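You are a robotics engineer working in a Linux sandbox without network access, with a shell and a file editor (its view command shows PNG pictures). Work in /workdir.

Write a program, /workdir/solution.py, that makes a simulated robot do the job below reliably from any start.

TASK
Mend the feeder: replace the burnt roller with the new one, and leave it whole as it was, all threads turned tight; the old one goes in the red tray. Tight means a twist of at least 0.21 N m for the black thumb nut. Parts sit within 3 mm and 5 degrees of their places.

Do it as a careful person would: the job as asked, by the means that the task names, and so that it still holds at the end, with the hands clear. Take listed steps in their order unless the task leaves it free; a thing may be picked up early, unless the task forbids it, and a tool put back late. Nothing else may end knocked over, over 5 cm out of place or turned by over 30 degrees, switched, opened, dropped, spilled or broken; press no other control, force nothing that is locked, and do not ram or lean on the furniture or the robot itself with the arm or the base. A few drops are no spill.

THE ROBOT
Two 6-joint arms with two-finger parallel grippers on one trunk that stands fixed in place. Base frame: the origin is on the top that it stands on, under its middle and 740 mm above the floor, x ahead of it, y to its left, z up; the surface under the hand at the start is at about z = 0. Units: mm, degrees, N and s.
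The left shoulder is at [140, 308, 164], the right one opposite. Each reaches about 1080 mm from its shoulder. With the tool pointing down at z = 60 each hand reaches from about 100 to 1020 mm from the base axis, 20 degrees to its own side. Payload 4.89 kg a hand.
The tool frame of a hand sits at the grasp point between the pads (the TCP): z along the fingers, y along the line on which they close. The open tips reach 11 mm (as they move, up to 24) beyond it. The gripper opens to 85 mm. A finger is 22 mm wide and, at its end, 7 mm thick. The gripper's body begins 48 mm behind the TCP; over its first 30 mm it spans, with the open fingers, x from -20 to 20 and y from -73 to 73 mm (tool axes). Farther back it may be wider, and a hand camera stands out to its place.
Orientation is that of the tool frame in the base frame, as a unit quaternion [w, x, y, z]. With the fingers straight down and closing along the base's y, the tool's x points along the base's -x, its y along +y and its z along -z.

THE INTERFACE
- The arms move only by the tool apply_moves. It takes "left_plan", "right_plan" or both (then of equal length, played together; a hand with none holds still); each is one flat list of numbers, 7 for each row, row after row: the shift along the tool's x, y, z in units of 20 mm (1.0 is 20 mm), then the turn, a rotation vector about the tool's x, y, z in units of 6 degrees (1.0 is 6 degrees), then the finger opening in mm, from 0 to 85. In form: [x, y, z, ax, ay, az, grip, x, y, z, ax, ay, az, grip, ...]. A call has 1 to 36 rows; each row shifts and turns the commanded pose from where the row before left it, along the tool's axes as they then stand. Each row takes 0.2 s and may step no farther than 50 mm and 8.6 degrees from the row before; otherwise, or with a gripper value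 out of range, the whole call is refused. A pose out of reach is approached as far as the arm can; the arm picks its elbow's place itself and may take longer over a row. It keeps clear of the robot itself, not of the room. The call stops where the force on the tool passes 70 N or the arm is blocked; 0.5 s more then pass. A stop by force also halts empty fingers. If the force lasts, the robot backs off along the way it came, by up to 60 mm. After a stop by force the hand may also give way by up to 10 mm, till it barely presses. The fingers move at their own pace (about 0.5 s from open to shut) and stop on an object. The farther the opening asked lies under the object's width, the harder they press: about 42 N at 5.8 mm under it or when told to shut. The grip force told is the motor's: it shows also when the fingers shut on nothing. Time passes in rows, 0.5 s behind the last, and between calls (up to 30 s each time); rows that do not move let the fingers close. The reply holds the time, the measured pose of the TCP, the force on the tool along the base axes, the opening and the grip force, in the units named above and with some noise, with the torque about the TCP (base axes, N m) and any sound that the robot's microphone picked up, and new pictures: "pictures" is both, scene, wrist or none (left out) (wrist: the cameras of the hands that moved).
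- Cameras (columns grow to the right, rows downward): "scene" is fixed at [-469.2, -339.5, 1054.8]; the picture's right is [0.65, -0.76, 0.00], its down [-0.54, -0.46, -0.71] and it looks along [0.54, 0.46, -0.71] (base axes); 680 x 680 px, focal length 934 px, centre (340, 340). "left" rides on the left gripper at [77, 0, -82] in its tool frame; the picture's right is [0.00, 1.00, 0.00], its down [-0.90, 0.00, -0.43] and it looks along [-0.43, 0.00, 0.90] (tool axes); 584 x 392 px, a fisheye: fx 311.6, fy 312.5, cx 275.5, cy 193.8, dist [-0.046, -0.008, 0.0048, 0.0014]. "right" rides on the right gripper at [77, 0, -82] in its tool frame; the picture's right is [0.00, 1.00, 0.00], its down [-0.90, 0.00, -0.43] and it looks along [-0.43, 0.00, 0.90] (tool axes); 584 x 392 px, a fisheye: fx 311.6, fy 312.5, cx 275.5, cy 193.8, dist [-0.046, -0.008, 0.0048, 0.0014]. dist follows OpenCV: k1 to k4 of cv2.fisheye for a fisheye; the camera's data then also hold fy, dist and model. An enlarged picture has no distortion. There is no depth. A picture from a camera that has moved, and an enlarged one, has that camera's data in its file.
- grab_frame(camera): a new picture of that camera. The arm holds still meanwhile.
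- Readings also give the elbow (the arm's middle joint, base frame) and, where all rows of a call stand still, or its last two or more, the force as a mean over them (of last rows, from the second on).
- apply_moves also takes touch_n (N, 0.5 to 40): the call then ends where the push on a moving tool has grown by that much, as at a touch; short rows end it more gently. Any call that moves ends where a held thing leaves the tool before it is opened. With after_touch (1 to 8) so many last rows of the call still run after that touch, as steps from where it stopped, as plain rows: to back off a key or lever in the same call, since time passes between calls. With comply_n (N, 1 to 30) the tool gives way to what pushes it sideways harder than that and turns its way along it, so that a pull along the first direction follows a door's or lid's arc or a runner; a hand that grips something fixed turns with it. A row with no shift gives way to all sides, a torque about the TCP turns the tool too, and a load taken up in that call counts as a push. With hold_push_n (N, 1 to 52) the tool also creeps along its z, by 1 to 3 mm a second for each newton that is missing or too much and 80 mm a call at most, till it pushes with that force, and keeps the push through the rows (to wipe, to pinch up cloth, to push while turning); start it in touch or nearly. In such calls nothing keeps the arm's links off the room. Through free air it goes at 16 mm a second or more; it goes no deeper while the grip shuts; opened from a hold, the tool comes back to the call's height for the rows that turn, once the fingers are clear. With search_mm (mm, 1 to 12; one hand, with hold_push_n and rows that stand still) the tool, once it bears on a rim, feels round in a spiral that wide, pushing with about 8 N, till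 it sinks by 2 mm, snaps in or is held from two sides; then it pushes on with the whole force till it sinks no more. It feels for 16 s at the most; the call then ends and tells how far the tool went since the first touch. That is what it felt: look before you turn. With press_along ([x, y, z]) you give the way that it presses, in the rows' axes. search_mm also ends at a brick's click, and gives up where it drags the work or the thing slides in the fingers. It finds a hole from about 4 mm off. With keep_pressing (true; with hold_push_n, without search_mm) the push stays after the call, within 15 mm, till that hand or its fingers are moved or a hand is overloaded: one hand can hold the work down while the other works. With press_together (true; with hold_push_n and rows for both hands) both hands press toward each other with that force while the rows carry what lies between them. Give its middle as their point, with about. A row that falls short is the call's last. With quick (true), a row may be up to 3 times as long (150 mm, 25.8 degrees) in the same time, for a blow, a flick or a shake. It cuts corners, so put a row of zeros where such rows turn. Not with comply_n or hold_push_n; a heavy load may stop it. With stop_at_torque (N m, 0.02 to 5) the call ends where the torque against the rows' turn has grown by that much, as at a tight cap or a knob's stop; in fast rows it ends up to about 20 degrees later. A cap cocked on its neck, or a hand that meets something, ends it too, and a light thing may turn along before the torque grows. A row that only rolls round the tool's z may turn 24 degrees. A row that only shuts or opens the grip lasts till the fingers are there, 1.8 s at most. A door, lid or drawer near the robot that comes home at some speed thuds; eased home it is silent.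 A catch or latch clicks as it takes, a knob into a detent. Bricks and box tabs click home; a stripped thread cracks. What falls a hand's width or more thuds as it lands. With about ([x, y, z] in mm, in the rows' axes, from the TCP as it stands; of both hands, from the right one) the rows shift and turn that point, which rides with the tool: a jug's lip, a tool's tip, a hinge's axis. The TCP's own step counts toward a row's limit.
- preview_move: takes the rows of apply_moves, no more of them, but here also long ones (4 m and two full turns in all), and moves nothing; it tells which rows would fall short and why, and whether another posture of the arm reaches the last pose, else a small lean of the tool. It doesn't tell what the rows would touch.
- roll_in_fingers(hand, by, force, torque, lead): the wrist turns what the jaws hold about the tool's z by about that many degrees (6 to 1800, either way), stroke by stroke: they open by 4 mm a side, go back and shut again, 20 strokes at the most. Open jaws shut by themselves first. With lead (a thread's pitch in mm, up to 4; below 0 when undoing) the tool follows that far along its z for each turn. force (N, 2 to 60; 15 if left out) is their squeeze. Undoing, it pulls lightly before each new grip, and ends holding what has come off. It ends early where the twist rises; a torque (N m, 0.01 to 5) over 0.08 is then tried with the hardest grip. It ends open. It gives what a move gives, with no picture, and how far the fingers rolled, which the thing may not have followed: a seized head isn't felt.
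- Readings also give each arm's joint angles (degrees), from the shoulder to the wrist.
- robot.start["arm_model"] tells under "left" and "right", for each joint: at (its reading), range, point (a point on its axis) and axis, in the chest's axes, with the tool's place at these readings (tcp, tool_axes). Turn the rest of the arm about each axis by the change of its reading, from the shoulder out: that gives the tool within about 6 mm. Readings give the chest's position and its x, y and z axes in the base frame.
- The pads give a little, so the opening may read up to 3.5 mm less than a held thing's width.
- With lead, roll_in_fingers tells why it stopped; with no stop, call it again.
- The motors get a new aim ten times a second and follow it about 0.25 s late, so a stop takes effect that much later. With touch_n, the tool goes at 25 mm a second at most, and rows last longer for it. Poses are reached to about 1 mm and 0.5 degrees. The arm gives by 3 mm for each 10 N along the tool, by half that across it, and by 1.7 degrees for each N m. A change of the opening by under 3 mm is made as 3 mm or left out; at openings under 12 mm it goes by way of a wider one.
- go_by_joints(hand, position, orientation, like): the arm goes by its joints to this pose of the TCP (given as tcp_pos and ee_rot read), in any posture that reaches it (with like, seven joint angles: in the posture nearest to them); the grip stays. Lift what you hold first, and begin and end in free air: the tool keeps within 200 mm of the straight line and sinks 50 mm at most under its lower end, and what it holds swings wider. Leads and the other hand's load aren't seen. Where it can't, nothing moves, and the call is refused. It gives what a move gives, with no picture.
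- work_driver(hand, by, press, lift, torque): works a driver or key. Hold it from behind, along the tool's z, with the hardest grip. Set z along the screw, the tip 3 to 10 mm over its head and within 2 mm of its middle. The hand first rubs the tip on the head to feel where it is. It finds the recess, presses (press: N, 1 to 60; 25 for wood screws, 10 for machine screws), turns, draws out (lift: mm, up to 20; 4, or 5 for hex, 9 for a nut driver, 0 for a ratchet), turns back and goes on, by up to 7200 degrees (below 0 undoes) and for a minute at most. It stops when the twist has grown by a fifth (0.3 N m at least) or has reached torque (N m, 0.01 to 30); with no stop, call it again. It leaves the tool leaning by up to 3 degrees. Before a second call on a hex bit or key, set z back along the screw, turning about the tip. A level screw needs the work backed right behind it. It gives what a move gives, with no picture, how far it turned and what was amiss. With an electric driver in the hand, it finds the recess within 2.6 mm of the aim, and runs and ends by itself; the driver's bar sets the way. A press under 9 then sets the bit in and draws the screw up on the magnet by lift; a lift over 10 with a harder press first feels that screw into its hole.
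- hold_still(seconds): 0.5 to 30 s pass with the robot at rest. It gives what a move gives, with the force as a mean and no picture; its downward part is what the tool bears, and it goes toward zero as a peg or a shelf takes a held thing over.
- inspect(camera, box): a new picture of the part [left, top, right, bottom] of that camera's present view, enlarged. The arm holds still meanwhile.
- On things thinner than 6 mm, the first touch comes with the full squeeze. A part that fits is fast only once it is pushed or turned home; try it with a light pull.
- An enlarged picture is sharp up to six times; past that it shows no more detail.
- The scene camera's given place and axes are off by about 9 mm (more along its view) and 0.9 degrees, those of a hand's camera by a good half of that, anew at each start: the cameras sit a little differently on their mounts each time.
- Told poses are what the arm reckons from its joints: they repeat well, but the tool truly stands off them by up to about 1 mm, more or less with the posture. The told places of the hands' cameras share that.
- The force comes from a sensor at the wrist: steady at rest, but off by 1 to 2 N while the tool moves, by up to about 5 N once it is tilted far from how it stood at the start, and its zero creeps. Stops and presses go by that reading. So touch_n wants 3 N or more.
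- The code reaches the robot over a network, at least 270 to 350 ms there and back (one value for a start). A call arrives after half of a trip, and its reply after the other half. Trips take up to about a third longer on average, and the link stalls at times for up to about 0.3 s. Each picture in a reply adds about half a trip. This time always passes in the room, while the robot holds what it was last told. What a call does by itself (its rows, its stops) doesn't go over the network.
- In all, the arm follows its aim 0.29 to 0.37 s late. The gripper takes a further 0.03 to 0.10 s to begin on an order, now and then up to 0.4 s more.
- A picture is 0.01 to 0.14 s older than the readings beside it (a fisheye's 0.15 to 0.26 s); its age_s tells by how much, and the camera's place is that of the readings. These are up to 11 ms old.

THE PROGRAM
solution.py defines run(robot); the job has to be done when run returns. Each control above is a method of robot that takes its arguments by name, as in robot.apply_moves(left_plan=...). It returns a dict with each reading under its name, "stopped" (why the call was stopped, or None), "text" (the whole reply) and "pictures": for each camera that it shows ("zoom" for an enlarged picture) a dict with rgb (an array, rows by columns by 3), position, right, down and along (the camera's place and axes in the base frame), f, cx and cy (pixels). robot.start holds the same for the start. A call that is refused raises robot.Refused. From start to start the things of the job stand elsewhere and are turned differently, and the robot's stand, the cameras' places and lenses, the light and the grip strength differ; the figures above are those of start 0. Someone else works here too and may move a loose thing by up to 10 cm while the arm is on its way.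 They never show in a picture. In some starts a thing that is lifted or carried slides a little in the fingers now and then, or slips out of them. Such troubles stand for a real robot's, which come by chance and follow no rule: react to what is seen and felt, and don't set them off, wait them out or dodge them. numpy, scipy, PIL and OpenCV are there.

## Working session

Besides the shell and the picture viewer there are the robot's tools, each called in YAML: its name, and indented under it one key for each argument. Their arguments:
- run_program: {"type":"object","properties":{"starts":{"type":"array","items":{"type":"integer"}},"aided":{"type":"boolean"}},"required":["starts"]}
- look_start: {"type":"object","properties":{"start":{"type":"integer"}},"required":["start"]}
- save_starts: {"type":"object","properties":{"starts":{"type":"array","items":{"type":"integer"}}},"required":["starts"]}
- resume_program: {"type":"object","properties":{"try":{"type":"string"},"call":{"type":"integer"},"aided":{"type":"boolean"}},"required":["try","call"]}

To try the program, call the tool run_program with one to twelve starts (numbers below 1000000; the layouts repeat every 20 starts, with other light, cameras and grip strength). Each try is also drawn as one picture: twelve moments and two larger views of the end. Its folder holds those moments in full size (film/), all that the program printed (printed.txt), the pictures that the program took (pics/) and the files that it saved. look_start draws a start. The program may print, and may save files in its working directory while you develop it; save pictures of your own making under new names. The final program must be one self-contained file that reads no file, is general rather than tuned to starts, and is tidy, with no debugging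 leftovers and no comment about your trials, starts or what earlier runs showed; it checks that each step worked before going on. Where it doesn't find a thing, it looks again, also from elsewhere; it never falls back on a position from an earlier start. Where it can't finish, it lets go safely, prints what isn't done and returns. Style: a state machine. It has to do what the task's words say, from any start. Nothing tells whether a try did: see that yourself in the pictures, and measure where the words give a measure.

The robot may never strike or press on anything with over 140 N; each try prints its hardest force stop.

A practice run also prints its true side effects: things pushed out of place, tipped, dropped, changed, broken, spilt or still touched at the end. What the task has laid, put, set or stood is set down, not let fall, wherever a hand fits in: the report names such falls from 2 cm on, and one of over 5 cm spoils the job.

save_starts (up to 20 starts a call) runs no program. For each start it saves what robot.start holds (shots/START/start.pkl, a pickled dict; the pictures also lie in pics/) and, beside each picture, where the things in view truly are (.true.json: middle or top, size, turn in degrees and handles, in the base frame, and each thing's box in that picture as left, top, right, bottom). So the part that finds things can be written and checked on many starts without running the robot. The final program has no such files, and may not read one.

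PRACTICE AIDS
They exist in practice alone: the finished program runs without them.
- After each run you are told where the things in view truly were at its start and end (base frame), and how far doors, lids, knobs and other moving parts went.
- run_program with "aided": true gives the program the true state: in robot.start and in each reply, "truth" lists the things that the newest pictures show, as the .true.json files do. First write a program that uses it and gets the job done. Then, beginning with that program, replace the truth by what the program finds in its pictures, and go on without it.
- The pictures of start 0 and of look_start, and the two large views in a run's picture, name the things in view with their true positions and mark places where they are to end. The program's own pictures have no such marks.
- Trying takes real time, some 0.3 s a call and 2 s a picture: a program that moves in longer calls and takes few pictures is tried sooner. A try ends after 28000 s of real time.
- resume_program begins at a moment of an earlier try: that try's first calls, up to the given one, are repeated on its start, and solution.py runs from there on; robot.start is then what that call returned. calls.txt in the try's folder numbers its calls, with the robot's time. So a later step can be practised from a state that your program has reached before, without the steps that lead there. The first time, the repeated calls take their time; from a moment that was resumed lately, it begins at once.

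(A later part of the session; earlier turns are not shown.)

run_program:
  starts: [101,102,103,104,106,107,109,110,111,114,116,118]
  aided: true

```text
start 101: the program ran to its end; ended at 996 s after 417 calls; force stops 0; side effects: none; picture: runs/015_start101/film.png
truly, at the start (base frame, mm): metal drive roller middle [210.0, -182.0, 42.0], turned -45.0 degrees; new roller middle [10.0, -137.0, 24.0], turned 177.0 degrees; brass collar middle [242.0, -214.0, 72.0], turned -45.0 degrees; bridge bar middle [226.0, -198.0, 83.0], turned -45.0 degrees; orange guard middle [226.0, -198.0, 100.0], turned -45.0 degrees; blue shaft cap middle [210.0, -182.0, 95.0], turned -45.0 degrees; blue shaft cap middle [242.0, -214.0, 95.0], turned -45.0 degrees; black thumb nut middle [161.0, -133.0, 100.0], turned -45.0 degrees; black thumb nut middle [291.0, -263.0, 100.0], turned -45.0 degrees; burnt roller middle [242.0, -214.0, 42.0], turned -45.0 degrees; scrap top [414.0, -327.0, 4.0], turned -52.0 degrees; leaflet middle [353.0, 61.0, 133.0], turned -32.0 degrees; red tray middle [414.0, -327.0, 18.0], turned -52.0 degrees
truly, at the end (base frame, mm): metal drive roller middle [210.0, -182.0, 42.0], turned -45.0 degrees; new roller middle [242.0, -214.0, 42.0], turned 172.0 degrees; bridge bar middle [227.0, -198.0, 83.0], turned -45.0 degrees; orange guard middle [226.0, -197.0, 100.0], turned -45.0 degrees; black thumb nut middle [161.0, -133.0, 100.0], turned -116.0 degrees; black thumb nut middle [291.0, -263.0, 100.0], turned -150.0 degrees; burnt roller middle [413.0, -328.0, 28.0], turned -112.0 degrees; scrap top [414.0, -327.0, 4.0], turned -52.0 degrees; red tray middle [414.0, -327.0, 18.0], turned -52.0 degrees; leaflet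 middle [353.0, 61.0, 133.0], turned -32.0 degrees
1765s real, cpu 40; Setback in PICK: the guard is no longer between the fingers. | Setback in PICK: the guard is not where it was seen. | Found the guard on the table. | The feeder is mended.

start 102: the program ran to its end; ended at 1008 s after 420 calls; force stops 0; side effects: none; picture: runs/015_start102/film.png
truly, at the start (base frame, mm): metal drive roller middle [281.0, -253.0, 42.0], turned -45.0 degrees; new roller middle [317.0, -120.0, 24.0], turned -168.0 degrees; brass collar middle [281.0, -253.0, 72.0], turned -45.0 degrees; brass collar middle [313.0, -285.0, 72.0], turned -45.0 degrees; bridge bar middle [297.0, -269.0, 83.0], turned -45.0 degrees; orange guard middle [297.0, -269.0, 100.0], turned -45.0 degrees; blue shaft cap middle [281.0, -253.0, 95.0], turned -45.0 degrees; blue shaft cap middle [313.0, -285.0, 95.0], turned -45.0 degrees; black thumb nut middle [232.0, -204.0, 100.0], turned -45.0 degrees; black thumb nut middle [362.0, -334.0, 100.0], turned -45.0 degrees; burnt roller middle [313.0, -285.0, 42.0], turned -45.0 degrees; scrap top [268.0, -439.0, 4.0], turned -140.0 degrees; leaflet middle [473.0, -13.0, 133.0], turned -36.0 degrees; red tray middle [268.0, -439.0, 18.0], turned -140.0 degrees
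truly, at the end (base frame, mm): metal drive roller middle [281.0, -253.0, 42.0], turned -45.0 degrees; new roller middle [313.0, -285.0, 42.0], turned 159.0 degrees; brass collar middle [281.0, -253.0, 72.0], turned -45.0 degrees; bridge bar middle [297.0, -269.0, 83.0], turned -45.0 degrees; orange guard middle [297.0, -268.0, 100.0], turned -45.0 degrees; blue shaft cap middle [281.0, -253.0, 95.0], turned -65.0 degrees; black thumb nut middle [232.0, -204.0, 100.0], turned -98.0 degrees; black thumb nut middle [362.0, -334.0, 100.0], turned -42.0 degrees; burnt roller middle [285.0, -431.0, 28.0], turned -79.0 degrees; scrap top [268.0, -439.0, 4.0], turned -140.0 degrees; red tray middle [268.0, -439.0, 18.0], turned -140.0 degrees
1701s real, cpu 43; Setback in PARK: the thumb nut slipped out of the fingers. | Found the thumb nut on the table. | Setback in MOUNT: the bridge bar slipped out of the fingers. | Found the bridge bar on the table. | The guard has slid in the fingers; taking it anew. | The feeder is mended.

start 103: the program ran to its end; ended at 972 s after 393 calls; force stops 0; side effects: none; picture: runs/015_start103/film.png
truly, at the start (base frame, mm): metal drive roller middle [270.0, 172.0, 42.0], turned -90.0 degrees; new roller middle [355.0, 300.0, 24.0], turned -126.0 degrees; bridge bar middle [270.0, 150.0, 83.0], turned -90.0 degrees; orange guard middle [270.0, 150.0, 100.0], turned -90.0 degrees; black thumb nut middle [270.0, 242.0, 100.0], turned -90.0 degrees; black thumb nut middle [270.0, 58.0, 100.0], turned -90.0 degrees; burnt roller middle [270.0, 128.0, 42.0], turned -90.0 degrees; scrap top [159.0, -99.0, 4.0], turned -114.0 degrees; leaflet middle [583.0, 233.0, 133.0], turned -75.0 degrees; red tray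 middle [159.0, -99.0, 18.0], turned -114.0 degrees
truly, at the end (base frame, mm): metal drive roller middle [270.0, 172.0, 42.0], turned -90.0 degrees; new roller middle [270.0, 127.0, 42.0], turned -104.0 degrees; brass collar middle [270.0, 172.0, 72.0], turned -90.0 degrees; brass collar middle [270.0, 128.0, 72.0], turned -90.0 degrees; bridge bar middle [270.0, 150.0, 83.0], turned -90.0 degrees; orange guard middle [269.0, 150.0, 100.0], turned -90.0 degrees; blue shaft cap middle [270.0, 127.0, 95.0], turned -90.0 degrees; black thumb nut middle [270.0, 242.0, 100.0], turned 170.0 degrees; black thumb nut middle [270.0, 58.0, 100.0], turned -156.0 degrees; burnt roller middle [163.0, -100.0, 28.0], turned -173.0 degrees; scrap top [159.0, -99.0, 4.0], turned -114.0 degrees; red tray middle [159.0, -99.0, 18.0], turned -114.0 degrees
1743s real, cpu 38; The feeder is mended.

start 104: the program ran to its end; ended at 108 s after 81 calls; force stops 0; side effects: none; picture: runs/015_start104/film.png
truly, at the start (base frame, mm): metal drive roller middle [270.0, -128.0, 42.0], turned -90.0 degrees; new roller middle [392.0, -204.0, 24.0], turned -19.0 degrees; brass collar middle [270.0, -128.0, 72.0], turned -90.0 degrees; bridge bar middle [270.0, -150.0, 83.0], turned -90.0 degrees; orange guard middle [270.0, -150.0, 100.0], turned -90.0 degrees; blue shaft cap middle [270.0, -127.0, 95.0], turned -90.0 degrees; blue shaft cap middle [270.0, -172.0, 95.0], turned -90.0 degrees; black thumb nut middle [270.0, -58.0, 100.0], turned -90.0 degrees; black thumb nut middle [270.0, -242.0, 100.0], turned -90.0 degrees; burnt roller middle [270.0, -172.0, 42.0], turned -90.0 degrees; scrap top [241.0, -371.0, 4.0], turned -72.0 degrees; leaflet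 middle [577.0, -274.0, 133.0], turned -81.0 degrees
truly, at the end (base frame, mm): metal drive roller middle [270.0, -128.0, 42.0], turned -90.0 degrees; new roller middle [392.0, -204.0, 24.0], turned -19.0 degrees; brass collar middle [270.0, -128.0, 72.0], turned -90.0 degrees; bridge bar middle [270.0, -150.0, 83.0], turned -90.0 degrees; orange guard middle [270.0, -150.0, 100.0], turned -90.0 degrees; blue shaft cap middle [270.0, -127.0, 95.0], turned -90.0 degrees; blue shaft cap middle [270.0, -172.0, 95.0], turned -90.0 degrees; black thumb nut middle [270.0, -58.0, 100.0], turned -90.0 degrees; black thumb nut middle [270.0, -242.0, 100.0], turned -90.0 degrees; burnt roller middle [270.0, -172.0, 42.0], turned -90.0 degrees; scrap top [241.0, -371.0, 4.0], turned -72.0 degrees; red tray middle [241.0, -371.0, 18.0], turned -72.0 degrees; leaflet middle [577.0, -274.0, 133.0], turned -81.0 degrees
196s real, cpu 19; Setback in UNSCREW: the thumb nut is not on its stud. | Not done: the thumb nut on the table. | Not done: the guard on the table. | Not done: the cap on the table. | Not done: the bridge bar on the table. | Not done: the collar on the table. | Not done: the burnt roller in the red tray. | Not done: the new roller on the feeder. | Not done: the collar on the feeder. | Not done: the bridge bar on the feeder. | Not done: the cap on the feeder. | Not done: the guard on the feeder. | Not done: the thumb nut on the feeder.

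start 106: the program ran to its end; ended at 968 s after 417 calls; force stops 0; side effects: none; picture: runs/015_start106/film.png
truly, at the start (base frame, mm): metal drive roller middle [210.0, -182.0, 42.0], turned -45.0 degrees; new roller middle [15.0, -187.0, 24.0], turned 1.0 degrees; brass collar middle [210.0, -182.0, 72.0], turned -45.0 degrees; brass collar middle [242.0, -214.0, 72.0], turned -45.0 degrees; bridge bar middle [226.0, -198.0, 83.0], turned -45.0 degrees; orange guard middle [226.0, -198.0, 100.0], turned -45.0 degrees; blue shaft cap middle [210.0, -182.0, 95.0], turned -45.0 degrees; black thumb nut middle [161.0, -133.0, 100.0], turned -45.0 degrees; black thumb nut middle [291.0, -263.0, 100.0], turned -45.0 degrees; burnt roller middle [242.0, -214.0, 42.0], turned -45.0 degrees; scrap top [312.0, -426.0, 4.0], turned -45.0 degrees; leaflet middle [350.0, 87.0, 133.0], turned -33.0 degrees; red tray middle [312.0, -426.0, 18.0], turned -45.0 degrees
truly, at the end (base frame, mm): metal drive roller middle [210.0, -182.0, 42.0], turned -45.0 degrees; new roller middle [242.0, -214.0, 42.0], turned -34.0 degrees; brass collar middle [210.0, -182.0, 72.0], turned -45.0 degrees; brass collar middle [242.0, -214.0, 72.0], turned -66.0 degrees; bridge bar middle [227.0, -198.0, 83.0], turned -45.0 degrees; orange guard middle [227.0, -198.0, 100.0], turned -45.0 degrees; blue shaft cap middle [210.0, -182.0, 95.0], turned -64.0 degrees; black thumb nut middle [161.0, -133.0, 100.0], turned -114.0 degrees; black thumb nut middle [291.0, -263.0, 100.0], turned -157.0 degrees; burnt roller middle [311.0, -427.0, 28.0], turned -105.0 degrees; scrap top [312.0, -426.0, 4.0], turned -45.0 degrees; red tray middle [312.0, -426.0,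 18.0], turned -45.0 degrees
1634s real, cpu 40; Setback in UNSCREW: the thumb nut slipped out of the fingers. | Found the thumb nut on the feeder. | Setback in PARK: the thumb nut slipped out of the fingers. | Found the thumb nut on the table. | The feeder is mended.

start 107: the program ran to its end; ended at 1035 s after 414 calls; force stops 0; side effects: none; picture: runs/015_start107/film.png
truly, at the start (base frame, mm): metal drive roller middle [281.0, -253.0, 42.0], turned -45.0 degrees; new roller middle [166.0, -112.0, 24.0], turned -101.0 degrees; bridge bar middle [297.0, -269.0, 83.0], turned -45.0 degrees; orange guard middle [297.0, -269.0, 100.0], turned -45.0 degrees; black thumb nut middle [232.0, -204.0, 100.0], turned -45.0 degrees; black thumb nut middle [362.0, -334.0, 100.0], turned -45.0 degrees; burnt roller middle [313.0, -285.0, 42.0], turned -45.0 degrees; scrap top [539.0, -389.0, 4.0], turned -75.0 degrees; leaflet middle [451.0, -8.0, 133.0], turned -56.0 degrees; red tray middle [539.0, -389.0, 18.0], turned -75.0 degrees
truly, at the end (base frame, mm): metal drive roller middle [281.0, -253.0, 42.0], turned -45.0 degrees; new roller middle [313.0, -285.0, 42.0], turned 162.0 degrees; bridge bar middle [297.0, -269.0, 83.0], turned -45.0 degrees; orange guard middle [297.0, -270.0, 100.0], turned -45.0 degrees; black thumb nut middle [232.0, -204.0, 100.0], turned -142.0 degrees; black thumb nut middle [362.0, -334.0, 100.0], turned -160.0 degrees; burnt roller middle [538.0, -389.0, 28.0], turned 0.0 degrees; scrap top [539.0, -389.0, 4.0], turned -75.0 degrees; red tray middle [539.0, -389.0, 18.0], turned -75.0 degrees; leaflet middle [451.0, -8.0, 133.0], turned -56.0 degrees
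1797s real, cpu 40; The guard has slid in the fingers; taking it anew. | The feeder is mended.

start 109: the program ran to its end; ended at 1006 s after 436 calls; force stops 0; side effects: none; picture: runs/015_start109/film.png
truly, at the start (base frame, mm): metal drive roller middle [210.0, -182.0, 42.0], turned -45.0 degrees; new roller middle [-1.0, -263.0, 24.0], turned 3.0 degrees; brass collar middle [210.0, -182.0, 72.0], turned -45.0 degrees; brass collar middle [242.0, -214.0, 72.0], turned -45.0 degrees; bridge bar middle [226.0, -198.0, 83.0], turned -45.0 degrees; orange guard middle [226.0, -198.0, 100.0], turned -45.0 degrees; blue shaft cap middle [210.0, -182.0, 95.0], turned -45.0 degrees; black thumb nut middle [161.0, -133.0, 100.0], turned -45.0 degrees; black thumb nut middle [291.0, -263.0, 100.0], turned -45.0 degrees; burnt roller middle [242.0, -214.0, 42.0], turned -45.0 degrees; scrap top [318.0, -412.0, 4.0], turned -32.0 degrees; leaflet middle [441.0, 2.0, 133.0], turned -42.0 degrees; red tray middle [318.0, -412.0, 18.0], turned -32.0 degrees
truly, at the end (base frame, mm): metal drive roller middle [210.0, -182.0, 42.0], turned -45.0 degrees; new roller middle [242.0, -214.0, 42.0], turned -141.0 degrees; brass collar middle [210.0, -182.0, 72.0], turned -45.0 degrees; brass collar middle [242.0, -214.0, 72.0], turned -30.0 degrees; bridge bar middle [226.0, -198.0, 83.0], turned -45.0 degrees; orange guard middle [226.0, -198.0, 100.0], turned -45.0 degrees; blue shaft cap middle [210.0, -182.0, 95.0], turned -64.0 degrees; black thumb nut middle [161.0, -133.0, 100.0], turned -116.0 degrees; black thumb nut middle [291.0, -263.0, 100.0], turned -119.0 degrees; burnt roller middle [316.0, -415.0, 28.0], turned -106.0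 degrees; scrap top [318.0, -412.0, 4.0], turned -32.0 degrees; red tray middle [318.0, -412.0, 18.0], turned -32.0 degrees
1716s real, cpu 41; Setback in PICK: the burnt roller slipped out of the fingers. | Found the burnt roller on the feeder. | Setback in PICK: the new roller is no longer between the fingers. | The cap does not look seated. | The feeder is mended.

start 110: the program ran to its end; ended at 792 s after 331 calls; force stops 0; side effects: none; picture: runs/015_start110/film.png
truly, at the start (base frame, mm): metal drive roller middle [270.0, -28.0, 42.0], turned -90.0 degrees; new roller middle [145.0, -45.0, 24.0], turned 137.0 degrees; bridge bar middle [270.0, -50.0, 83.0], turned -90.0 degrees; orange guard middle [270.0, -50.0, 100.0], turned -90.0 degrees; black thumb nut middle [270.0, 42.0, 100.0], turned -90.0 degrees; black thumb nut middle [270.0, -142.0, 100.0], turned -90.0 degrees; burnt roller middle [270.0, -72.0, 42.0], turned -90.0 degrees; scrap top [246.0, -281.0, 4.0], turned -116.0 degrees; leaflet middle [603.0, -142.0, 133.0], turned -93.0 degrees; red tray middle [246.0, -281.0, 18.0], turned -116.0 degrees
truly, at the end (base frame, mm): metal drive roller middle [270.0, -28.0, 42.0], turned -90.0 degrees; new roller middle [270.0, -72.0, 42.0], turned 113.0 degrees; brass collar middle [270.0, -28.0, 72.0], turned -90.0 degrees; brass collar middle [270.0, -73.0, 72.0], turned -68.0 degrees; bridge bar middle [68.0, 162.0, 5.0], turned -60.0 degrees; orange guard middle [260.0, 160.0, 12.0], turned 0.0 degrees; blue shaft cap middle [140.0, -139.0, 7.0], turned -90.0 degrees; blue shaft cap middle [401.0, -160.0, 7.0], turned -120.0 degrees; black thumb nut middle [401.0, -60.0, 9.0], turned -122.0 degrees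; black thumb nut middle [401.0, 40.0, 9.0], turned -53.0 degrees; burnt roller middle [245.0, -279.0, 28.0], turned -131.0 degrees; scrap top [246.0, -280.0, 4.0], turned -116.0 degrees; red tray middle [246.0, -280.0, 18.0], turned -116.0 degrees
1265s real, cpu 34; Setback in PICK: the bridge bar is no longer between the fingers. | Not done: the bridge bar on the feeder. | Not done: the cap on the feeder. | Not done: the guard on the feeder. | Not done: the thumb nut on the feeder.

start 111: the program ran to its end; ended at 1016 s after 434 calls; force stops 0; side effects: none; picture: runs/015_start111/film.png
truly, at the start (base frame, mm): metal drive roller middle [270.0, -127.0, 42.0], turned -90.0 degrees; new roller middle [379.0, -150.0, 24.0], turned 36.0 degrees; bridge bar middle [270.0, -150.0, 83.0], turned -90.0 degrees; orange guard middle [270.0, -150.0, 100.0], turned -90.0 degrees; black thumb nut middle [270.0, -58.0, 100.0], turned -90.0 degrees; black thumb nut middle [270.0, -242.0, 100.0], turned -90.0 degrees; burnt roller middle [270.0, -172.0, 42.0], turned -90.0 degrees; scrap top [239.0, -387.0, 4.0], turned -62.0 degrees; leaflet middle [606.0, -270.0, 133.0], turned -94.0 degrees; red tray middle [239.0, -387.0, 18.0], turned -62.0 degrees
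truly, at the end (base frame, mm): metal drive roller middle [270.0, -127.0, 42.0], turned -90.0 degrees; new roller middle [270.0, -173.0, 42.0], turned -107.0 degrees; bridge bar middle [270.0, -150.0, 83.0], turned -90.0 degrees; orange guard middle [270.0, -151.0, 100.0], turned -90.0 degrees; black thumb nut middle [270.0, -58.0, 100.0], turned 151.0 degrees; black thumb nut middle [270.0, -242.0, 100.0], turned -147.0 degrees; burnt roller middle [241.0, -386.0, 28.0], turned 73.0 degrees; scrap top [239.0, -387.0, 4.0], turned -62.0 degrees; red tray middle [239.0, -387.0, 18.0], turned -62.0 degrees; leaflet middle [606.0, -270.0, 133.0], turned -94.0 degrees
1838s real, cpu 46; The burnt roller needs another grip to go into the tray. | The thumb nut has slid in the fingers; taking it anew. | The feeder is mended.

start 114: the program ran to its end; ended at 984 s after 391 calls; force stops 0; side effects: none; picture: runs/015_start114/film.png
truly, at the start (base frame, mm): metal drive roller middle [281.0, -253.0, 42.0], turned -45.0 degrees; new roller middle [138.0, -107.0, 24.0], turned -129.0 degrees; brass collar middle [281.0, -253.0, 72.0], turned -45.0 degrees; brass collar middle [313.0, -285.0, 72.0], turned -45.0 degrees; bridge bar middle [297.0, -269.0, 83.0], turned -45.0 degrees; orange guard middle [297.0, -269.0, 100.0], turned -45.0 degrees; blue shaft cap middle [281.0, -253.0, 95.0], turned -45.0 degrees; black thumb nut middle [232.0, -204.0, 100.0], turned -45.0 degrees; black thumb nut middle [362.0, -334.0, 100.0], turned -45.0 degrees; burnt roller middle [313.0, -285.0, 42.0], turned -45.0 degrees; scrap top [419.0, -462.0, 4.0], turned -38.0 degrees; leaflet middle [496.0, -79.0, 133.0], turned -31.0 degrees; red tray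 middle [419.0, -462.0, 18.0], turned -38.0 degrees
truly, at the end (base frame, mm): metal drive roller middle [281.0, -253.0, 42.0], turned -45.0 degrees; new roller middle [313.0, -285.0, 42.0], turned -162.0 degrees; brass collar middle [281.0, -253.0, 72.0], turned -45.0 degrees; brass collar middle [313.0, -285.0, 72.0], turned -112.0 degrees; bridge bar middle [297.0, -269.0, 83.0], turned -45.0 degrees; orange guard middle [297.0, -269.0, 100.0], turned -45.0 degrees; blue shaft cap middle [281.0, -253.0, 95.0], turned -63.0 degrees; black thumb nut middle [232.0, -204.0, 100.0], turned 135.0 degrees; black thumb nut middle [362.0, -334.0, 100.0], turned -169.0 degrees; burnt roller middle [419.0, -462.0, 28.0], turned -97.0 degrees; scrap top [419.0, -462.0, 4.0], turned -38.0 degrees; red tray middle [419.0, -462.0, 18.0], turned -38.0 degrees; leaflet middle [496.0, -79.0, 133.0], turned -31.0 degrees
1678s real, cpu 37; The feeder is mended.

start 116: the program ran to its end; ended at 873 s after 380 calls; force stops 0; side effects: none; picture: runs/015_start116/film.png
truly, at the start (base frame, mm): metal drive roller middle [270.0, 73.0, 42.0], turned -90.0 degrees; new roller middle [377.0, 285.0, 24.0], turned 127.0 degrees; brass collar middle [270.0, 73.0, 72.0], turned -90.0 degrees; brass collar middle [270.0, 28.0, 72.0], turned -90.0 degrees; bridge bar middle [270.0, 50.0, 83.0], turned -90.0 degrees; orange guard middle [270.0, 50.0, 100.0], turned -90.0 degrees; blue shaft cap middle [270.0, 73.0, 95.0], turned -90.0 degrees; blue shaft cap middle [270.0, 28.0, 95.0], turned -90.0 degrees; black thumb nut middle [270.0, 142.0, 100.0], turned -90.0 degrees; black thumb nut middle [270.0, -42.0, 100.0], turned -90.0 degrees; burnt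 roller middle [270.0, 28.0, 42.0], turned -90.0 degrees; scrap top [127.0, -83.0, 4.0], turned -109.0 degrees; leaflet middle [654.0, 145.0, 133.0], turned -85.0 degrees
truly, at the end (base frame, mm): metal drive roller middle [270.0, 73.0, 42.0], turned -90.0 degrees; new roller middle [270.0, 27.0, 42.0], turned 161.0 degrees; brass collar middle [270.0, 73.0, 72.0], turned -90.0 degrees; brass collar middle [270.0, 27.0, 72.0], turned -90.0 degrees; bridge bar middle [270.0, 50.0, 83.0], turned -90.0 degrees; orange guard middle [270.0, 50.0, 100.0], turned -90.0 degrees; blue shaft cap middle [270.0, 73.0, 95.0], turned -90.0 degrees; blue shaft cap middle [270.0, 28.0, 95.0], turned -91.0 degrees; black thumb nut middle [270.0, 142.0, 100.0], turned 170.0 degrees; black thumb nut middle [270.0, -42.0, 100.0], turned 18.0 degrees; burnt roller middle [130.0, -85.0, 28.0], turned 176.0 degrees; scrap top [127.0, -83.0, 4.0], turned -109.0 degrees; red tray middle [127.0, -83.0, 18.0], turned -109.0 degrees
1490s real, cpu 35; The feeder is mended.

start 118: the program ran to its end; ended at 1331 s after 580 calls; force stops 0; side effects: none; picture: runs/015_start118/film.png
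truly, at the start (base frame, mm): metal drive roller middle [140.0, -111.0, 42.0], turned -45.0 degrees; new roller middle [-28.0, -256.0, 24.0], turned 146.0 degrees; brass collar middle [140.0, -111.0, 72.0], turned -45.0 degrees; brass collar middle [171.0, -143.0, 72.0], turned -45.0 degrees; bridge bar middle [156.0, -127.0, 83.0], turned -45.0 degrees; orange guard middle [156.0, -127.0, 100.0], turned -45.0 degrees; blue shaft cap middle [140.0, -111.0, 95.0], turned -45.0 degrees; blue shaft cap middle [171.0, -143.0, 95.0], turned -45.0 degrees; black thumb nut middle [91.0, -62.0, 100.0], turned -45.0 degrees; black thumb nut middle [221.0, -192.0, 100.0], turned -45.0 degrees; burnt roller middle [171.0, -143.0, 42.0], turned -45.0 degrees; scrap top [237.0, -326.0, 4.0], turned -66.0 degrees; leaflet middle [408.0, 26.0, 133.0], turned -35.0 degrees; red tray middle [237.0, -326.0, 18.0], turned -66.0 degrees
truly, at the end (base frame, mm): metal drive roller middle [140.0, -111.0, 42.0], turned -45.0 degrees; new roller middle [171.0, -143.0, 42.0], turned -1.0 degrees; brass collar middle [140.0, -111.0, 72.0], turned -45.0 degrees; brass collar middle [171.0, -143.0, 72.0], turned -22.0 degrees; bridge bar middle [156.0, -127.0, 83.0], turned -45.0 degrees; orange guard middle [156.0, -127.0, 100.0], turned -45.0 degrees; blue shaft cap middle [140.0, -111.0, 95.0], turned -29.0 degrees; blue shaft cap middle [171.0, -143.0, 95.0], turned -26.0 degrees; black thumb nut middle [91.0, -62.0, 100.0], turned -103.0 degrees; black thumb nut middle [221.0, -192.0, 100.0], turned 4.0 degrees; burnt roller middle [239.0, -324.0, 28.0], turned 40.0 degrees; scrap top [237.0, -326.0, 4.0], turned -66.0 degrees; red tray middle [237.0, -326.0, 18.0], turned -66.0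 degrees; leaflet middle [408.0, 26.0, 133.0], turned -35.0 degrees
2299s real, cpu 60; The burnt roller needs another grip to go into the tray. | Setback in PICK: the burnt roller slipped out of the fingers. | Found the burnt roller on the table. | The bridge bar has slid in the fingers; taking it anew. | The cap does not look seated. | Setback in PICK: the guard is not where it was seen. | Found the guard on the table. | The feeder is mended.
```

```bash
cd /workdir && ls && ls runs | tail -30
```

```text
__pycache__
build.py
dev.py
devtail.py
ed.py
mock.py
mont.py
pics
runs
shots
solution.py
src
start0
t1.py
t2.py
t3.py
t4.py
t5.py
t6.py
t7.py
t_top.py
v
xlib.py
010_start16
010_start17
010_start18
010_start2
010_start4
010_start5
010_start7
010_start9
011_start0
011_start13
011_start18
011_start5
012_start0
012_start13
012_start18
012_start5
013_start13
014_start13
015_start101
015_start102
015_start103
015_start104
015_start106
015_start107
015_start109
015_start110
015_start111
015_start114
015_start116
015_start118
```

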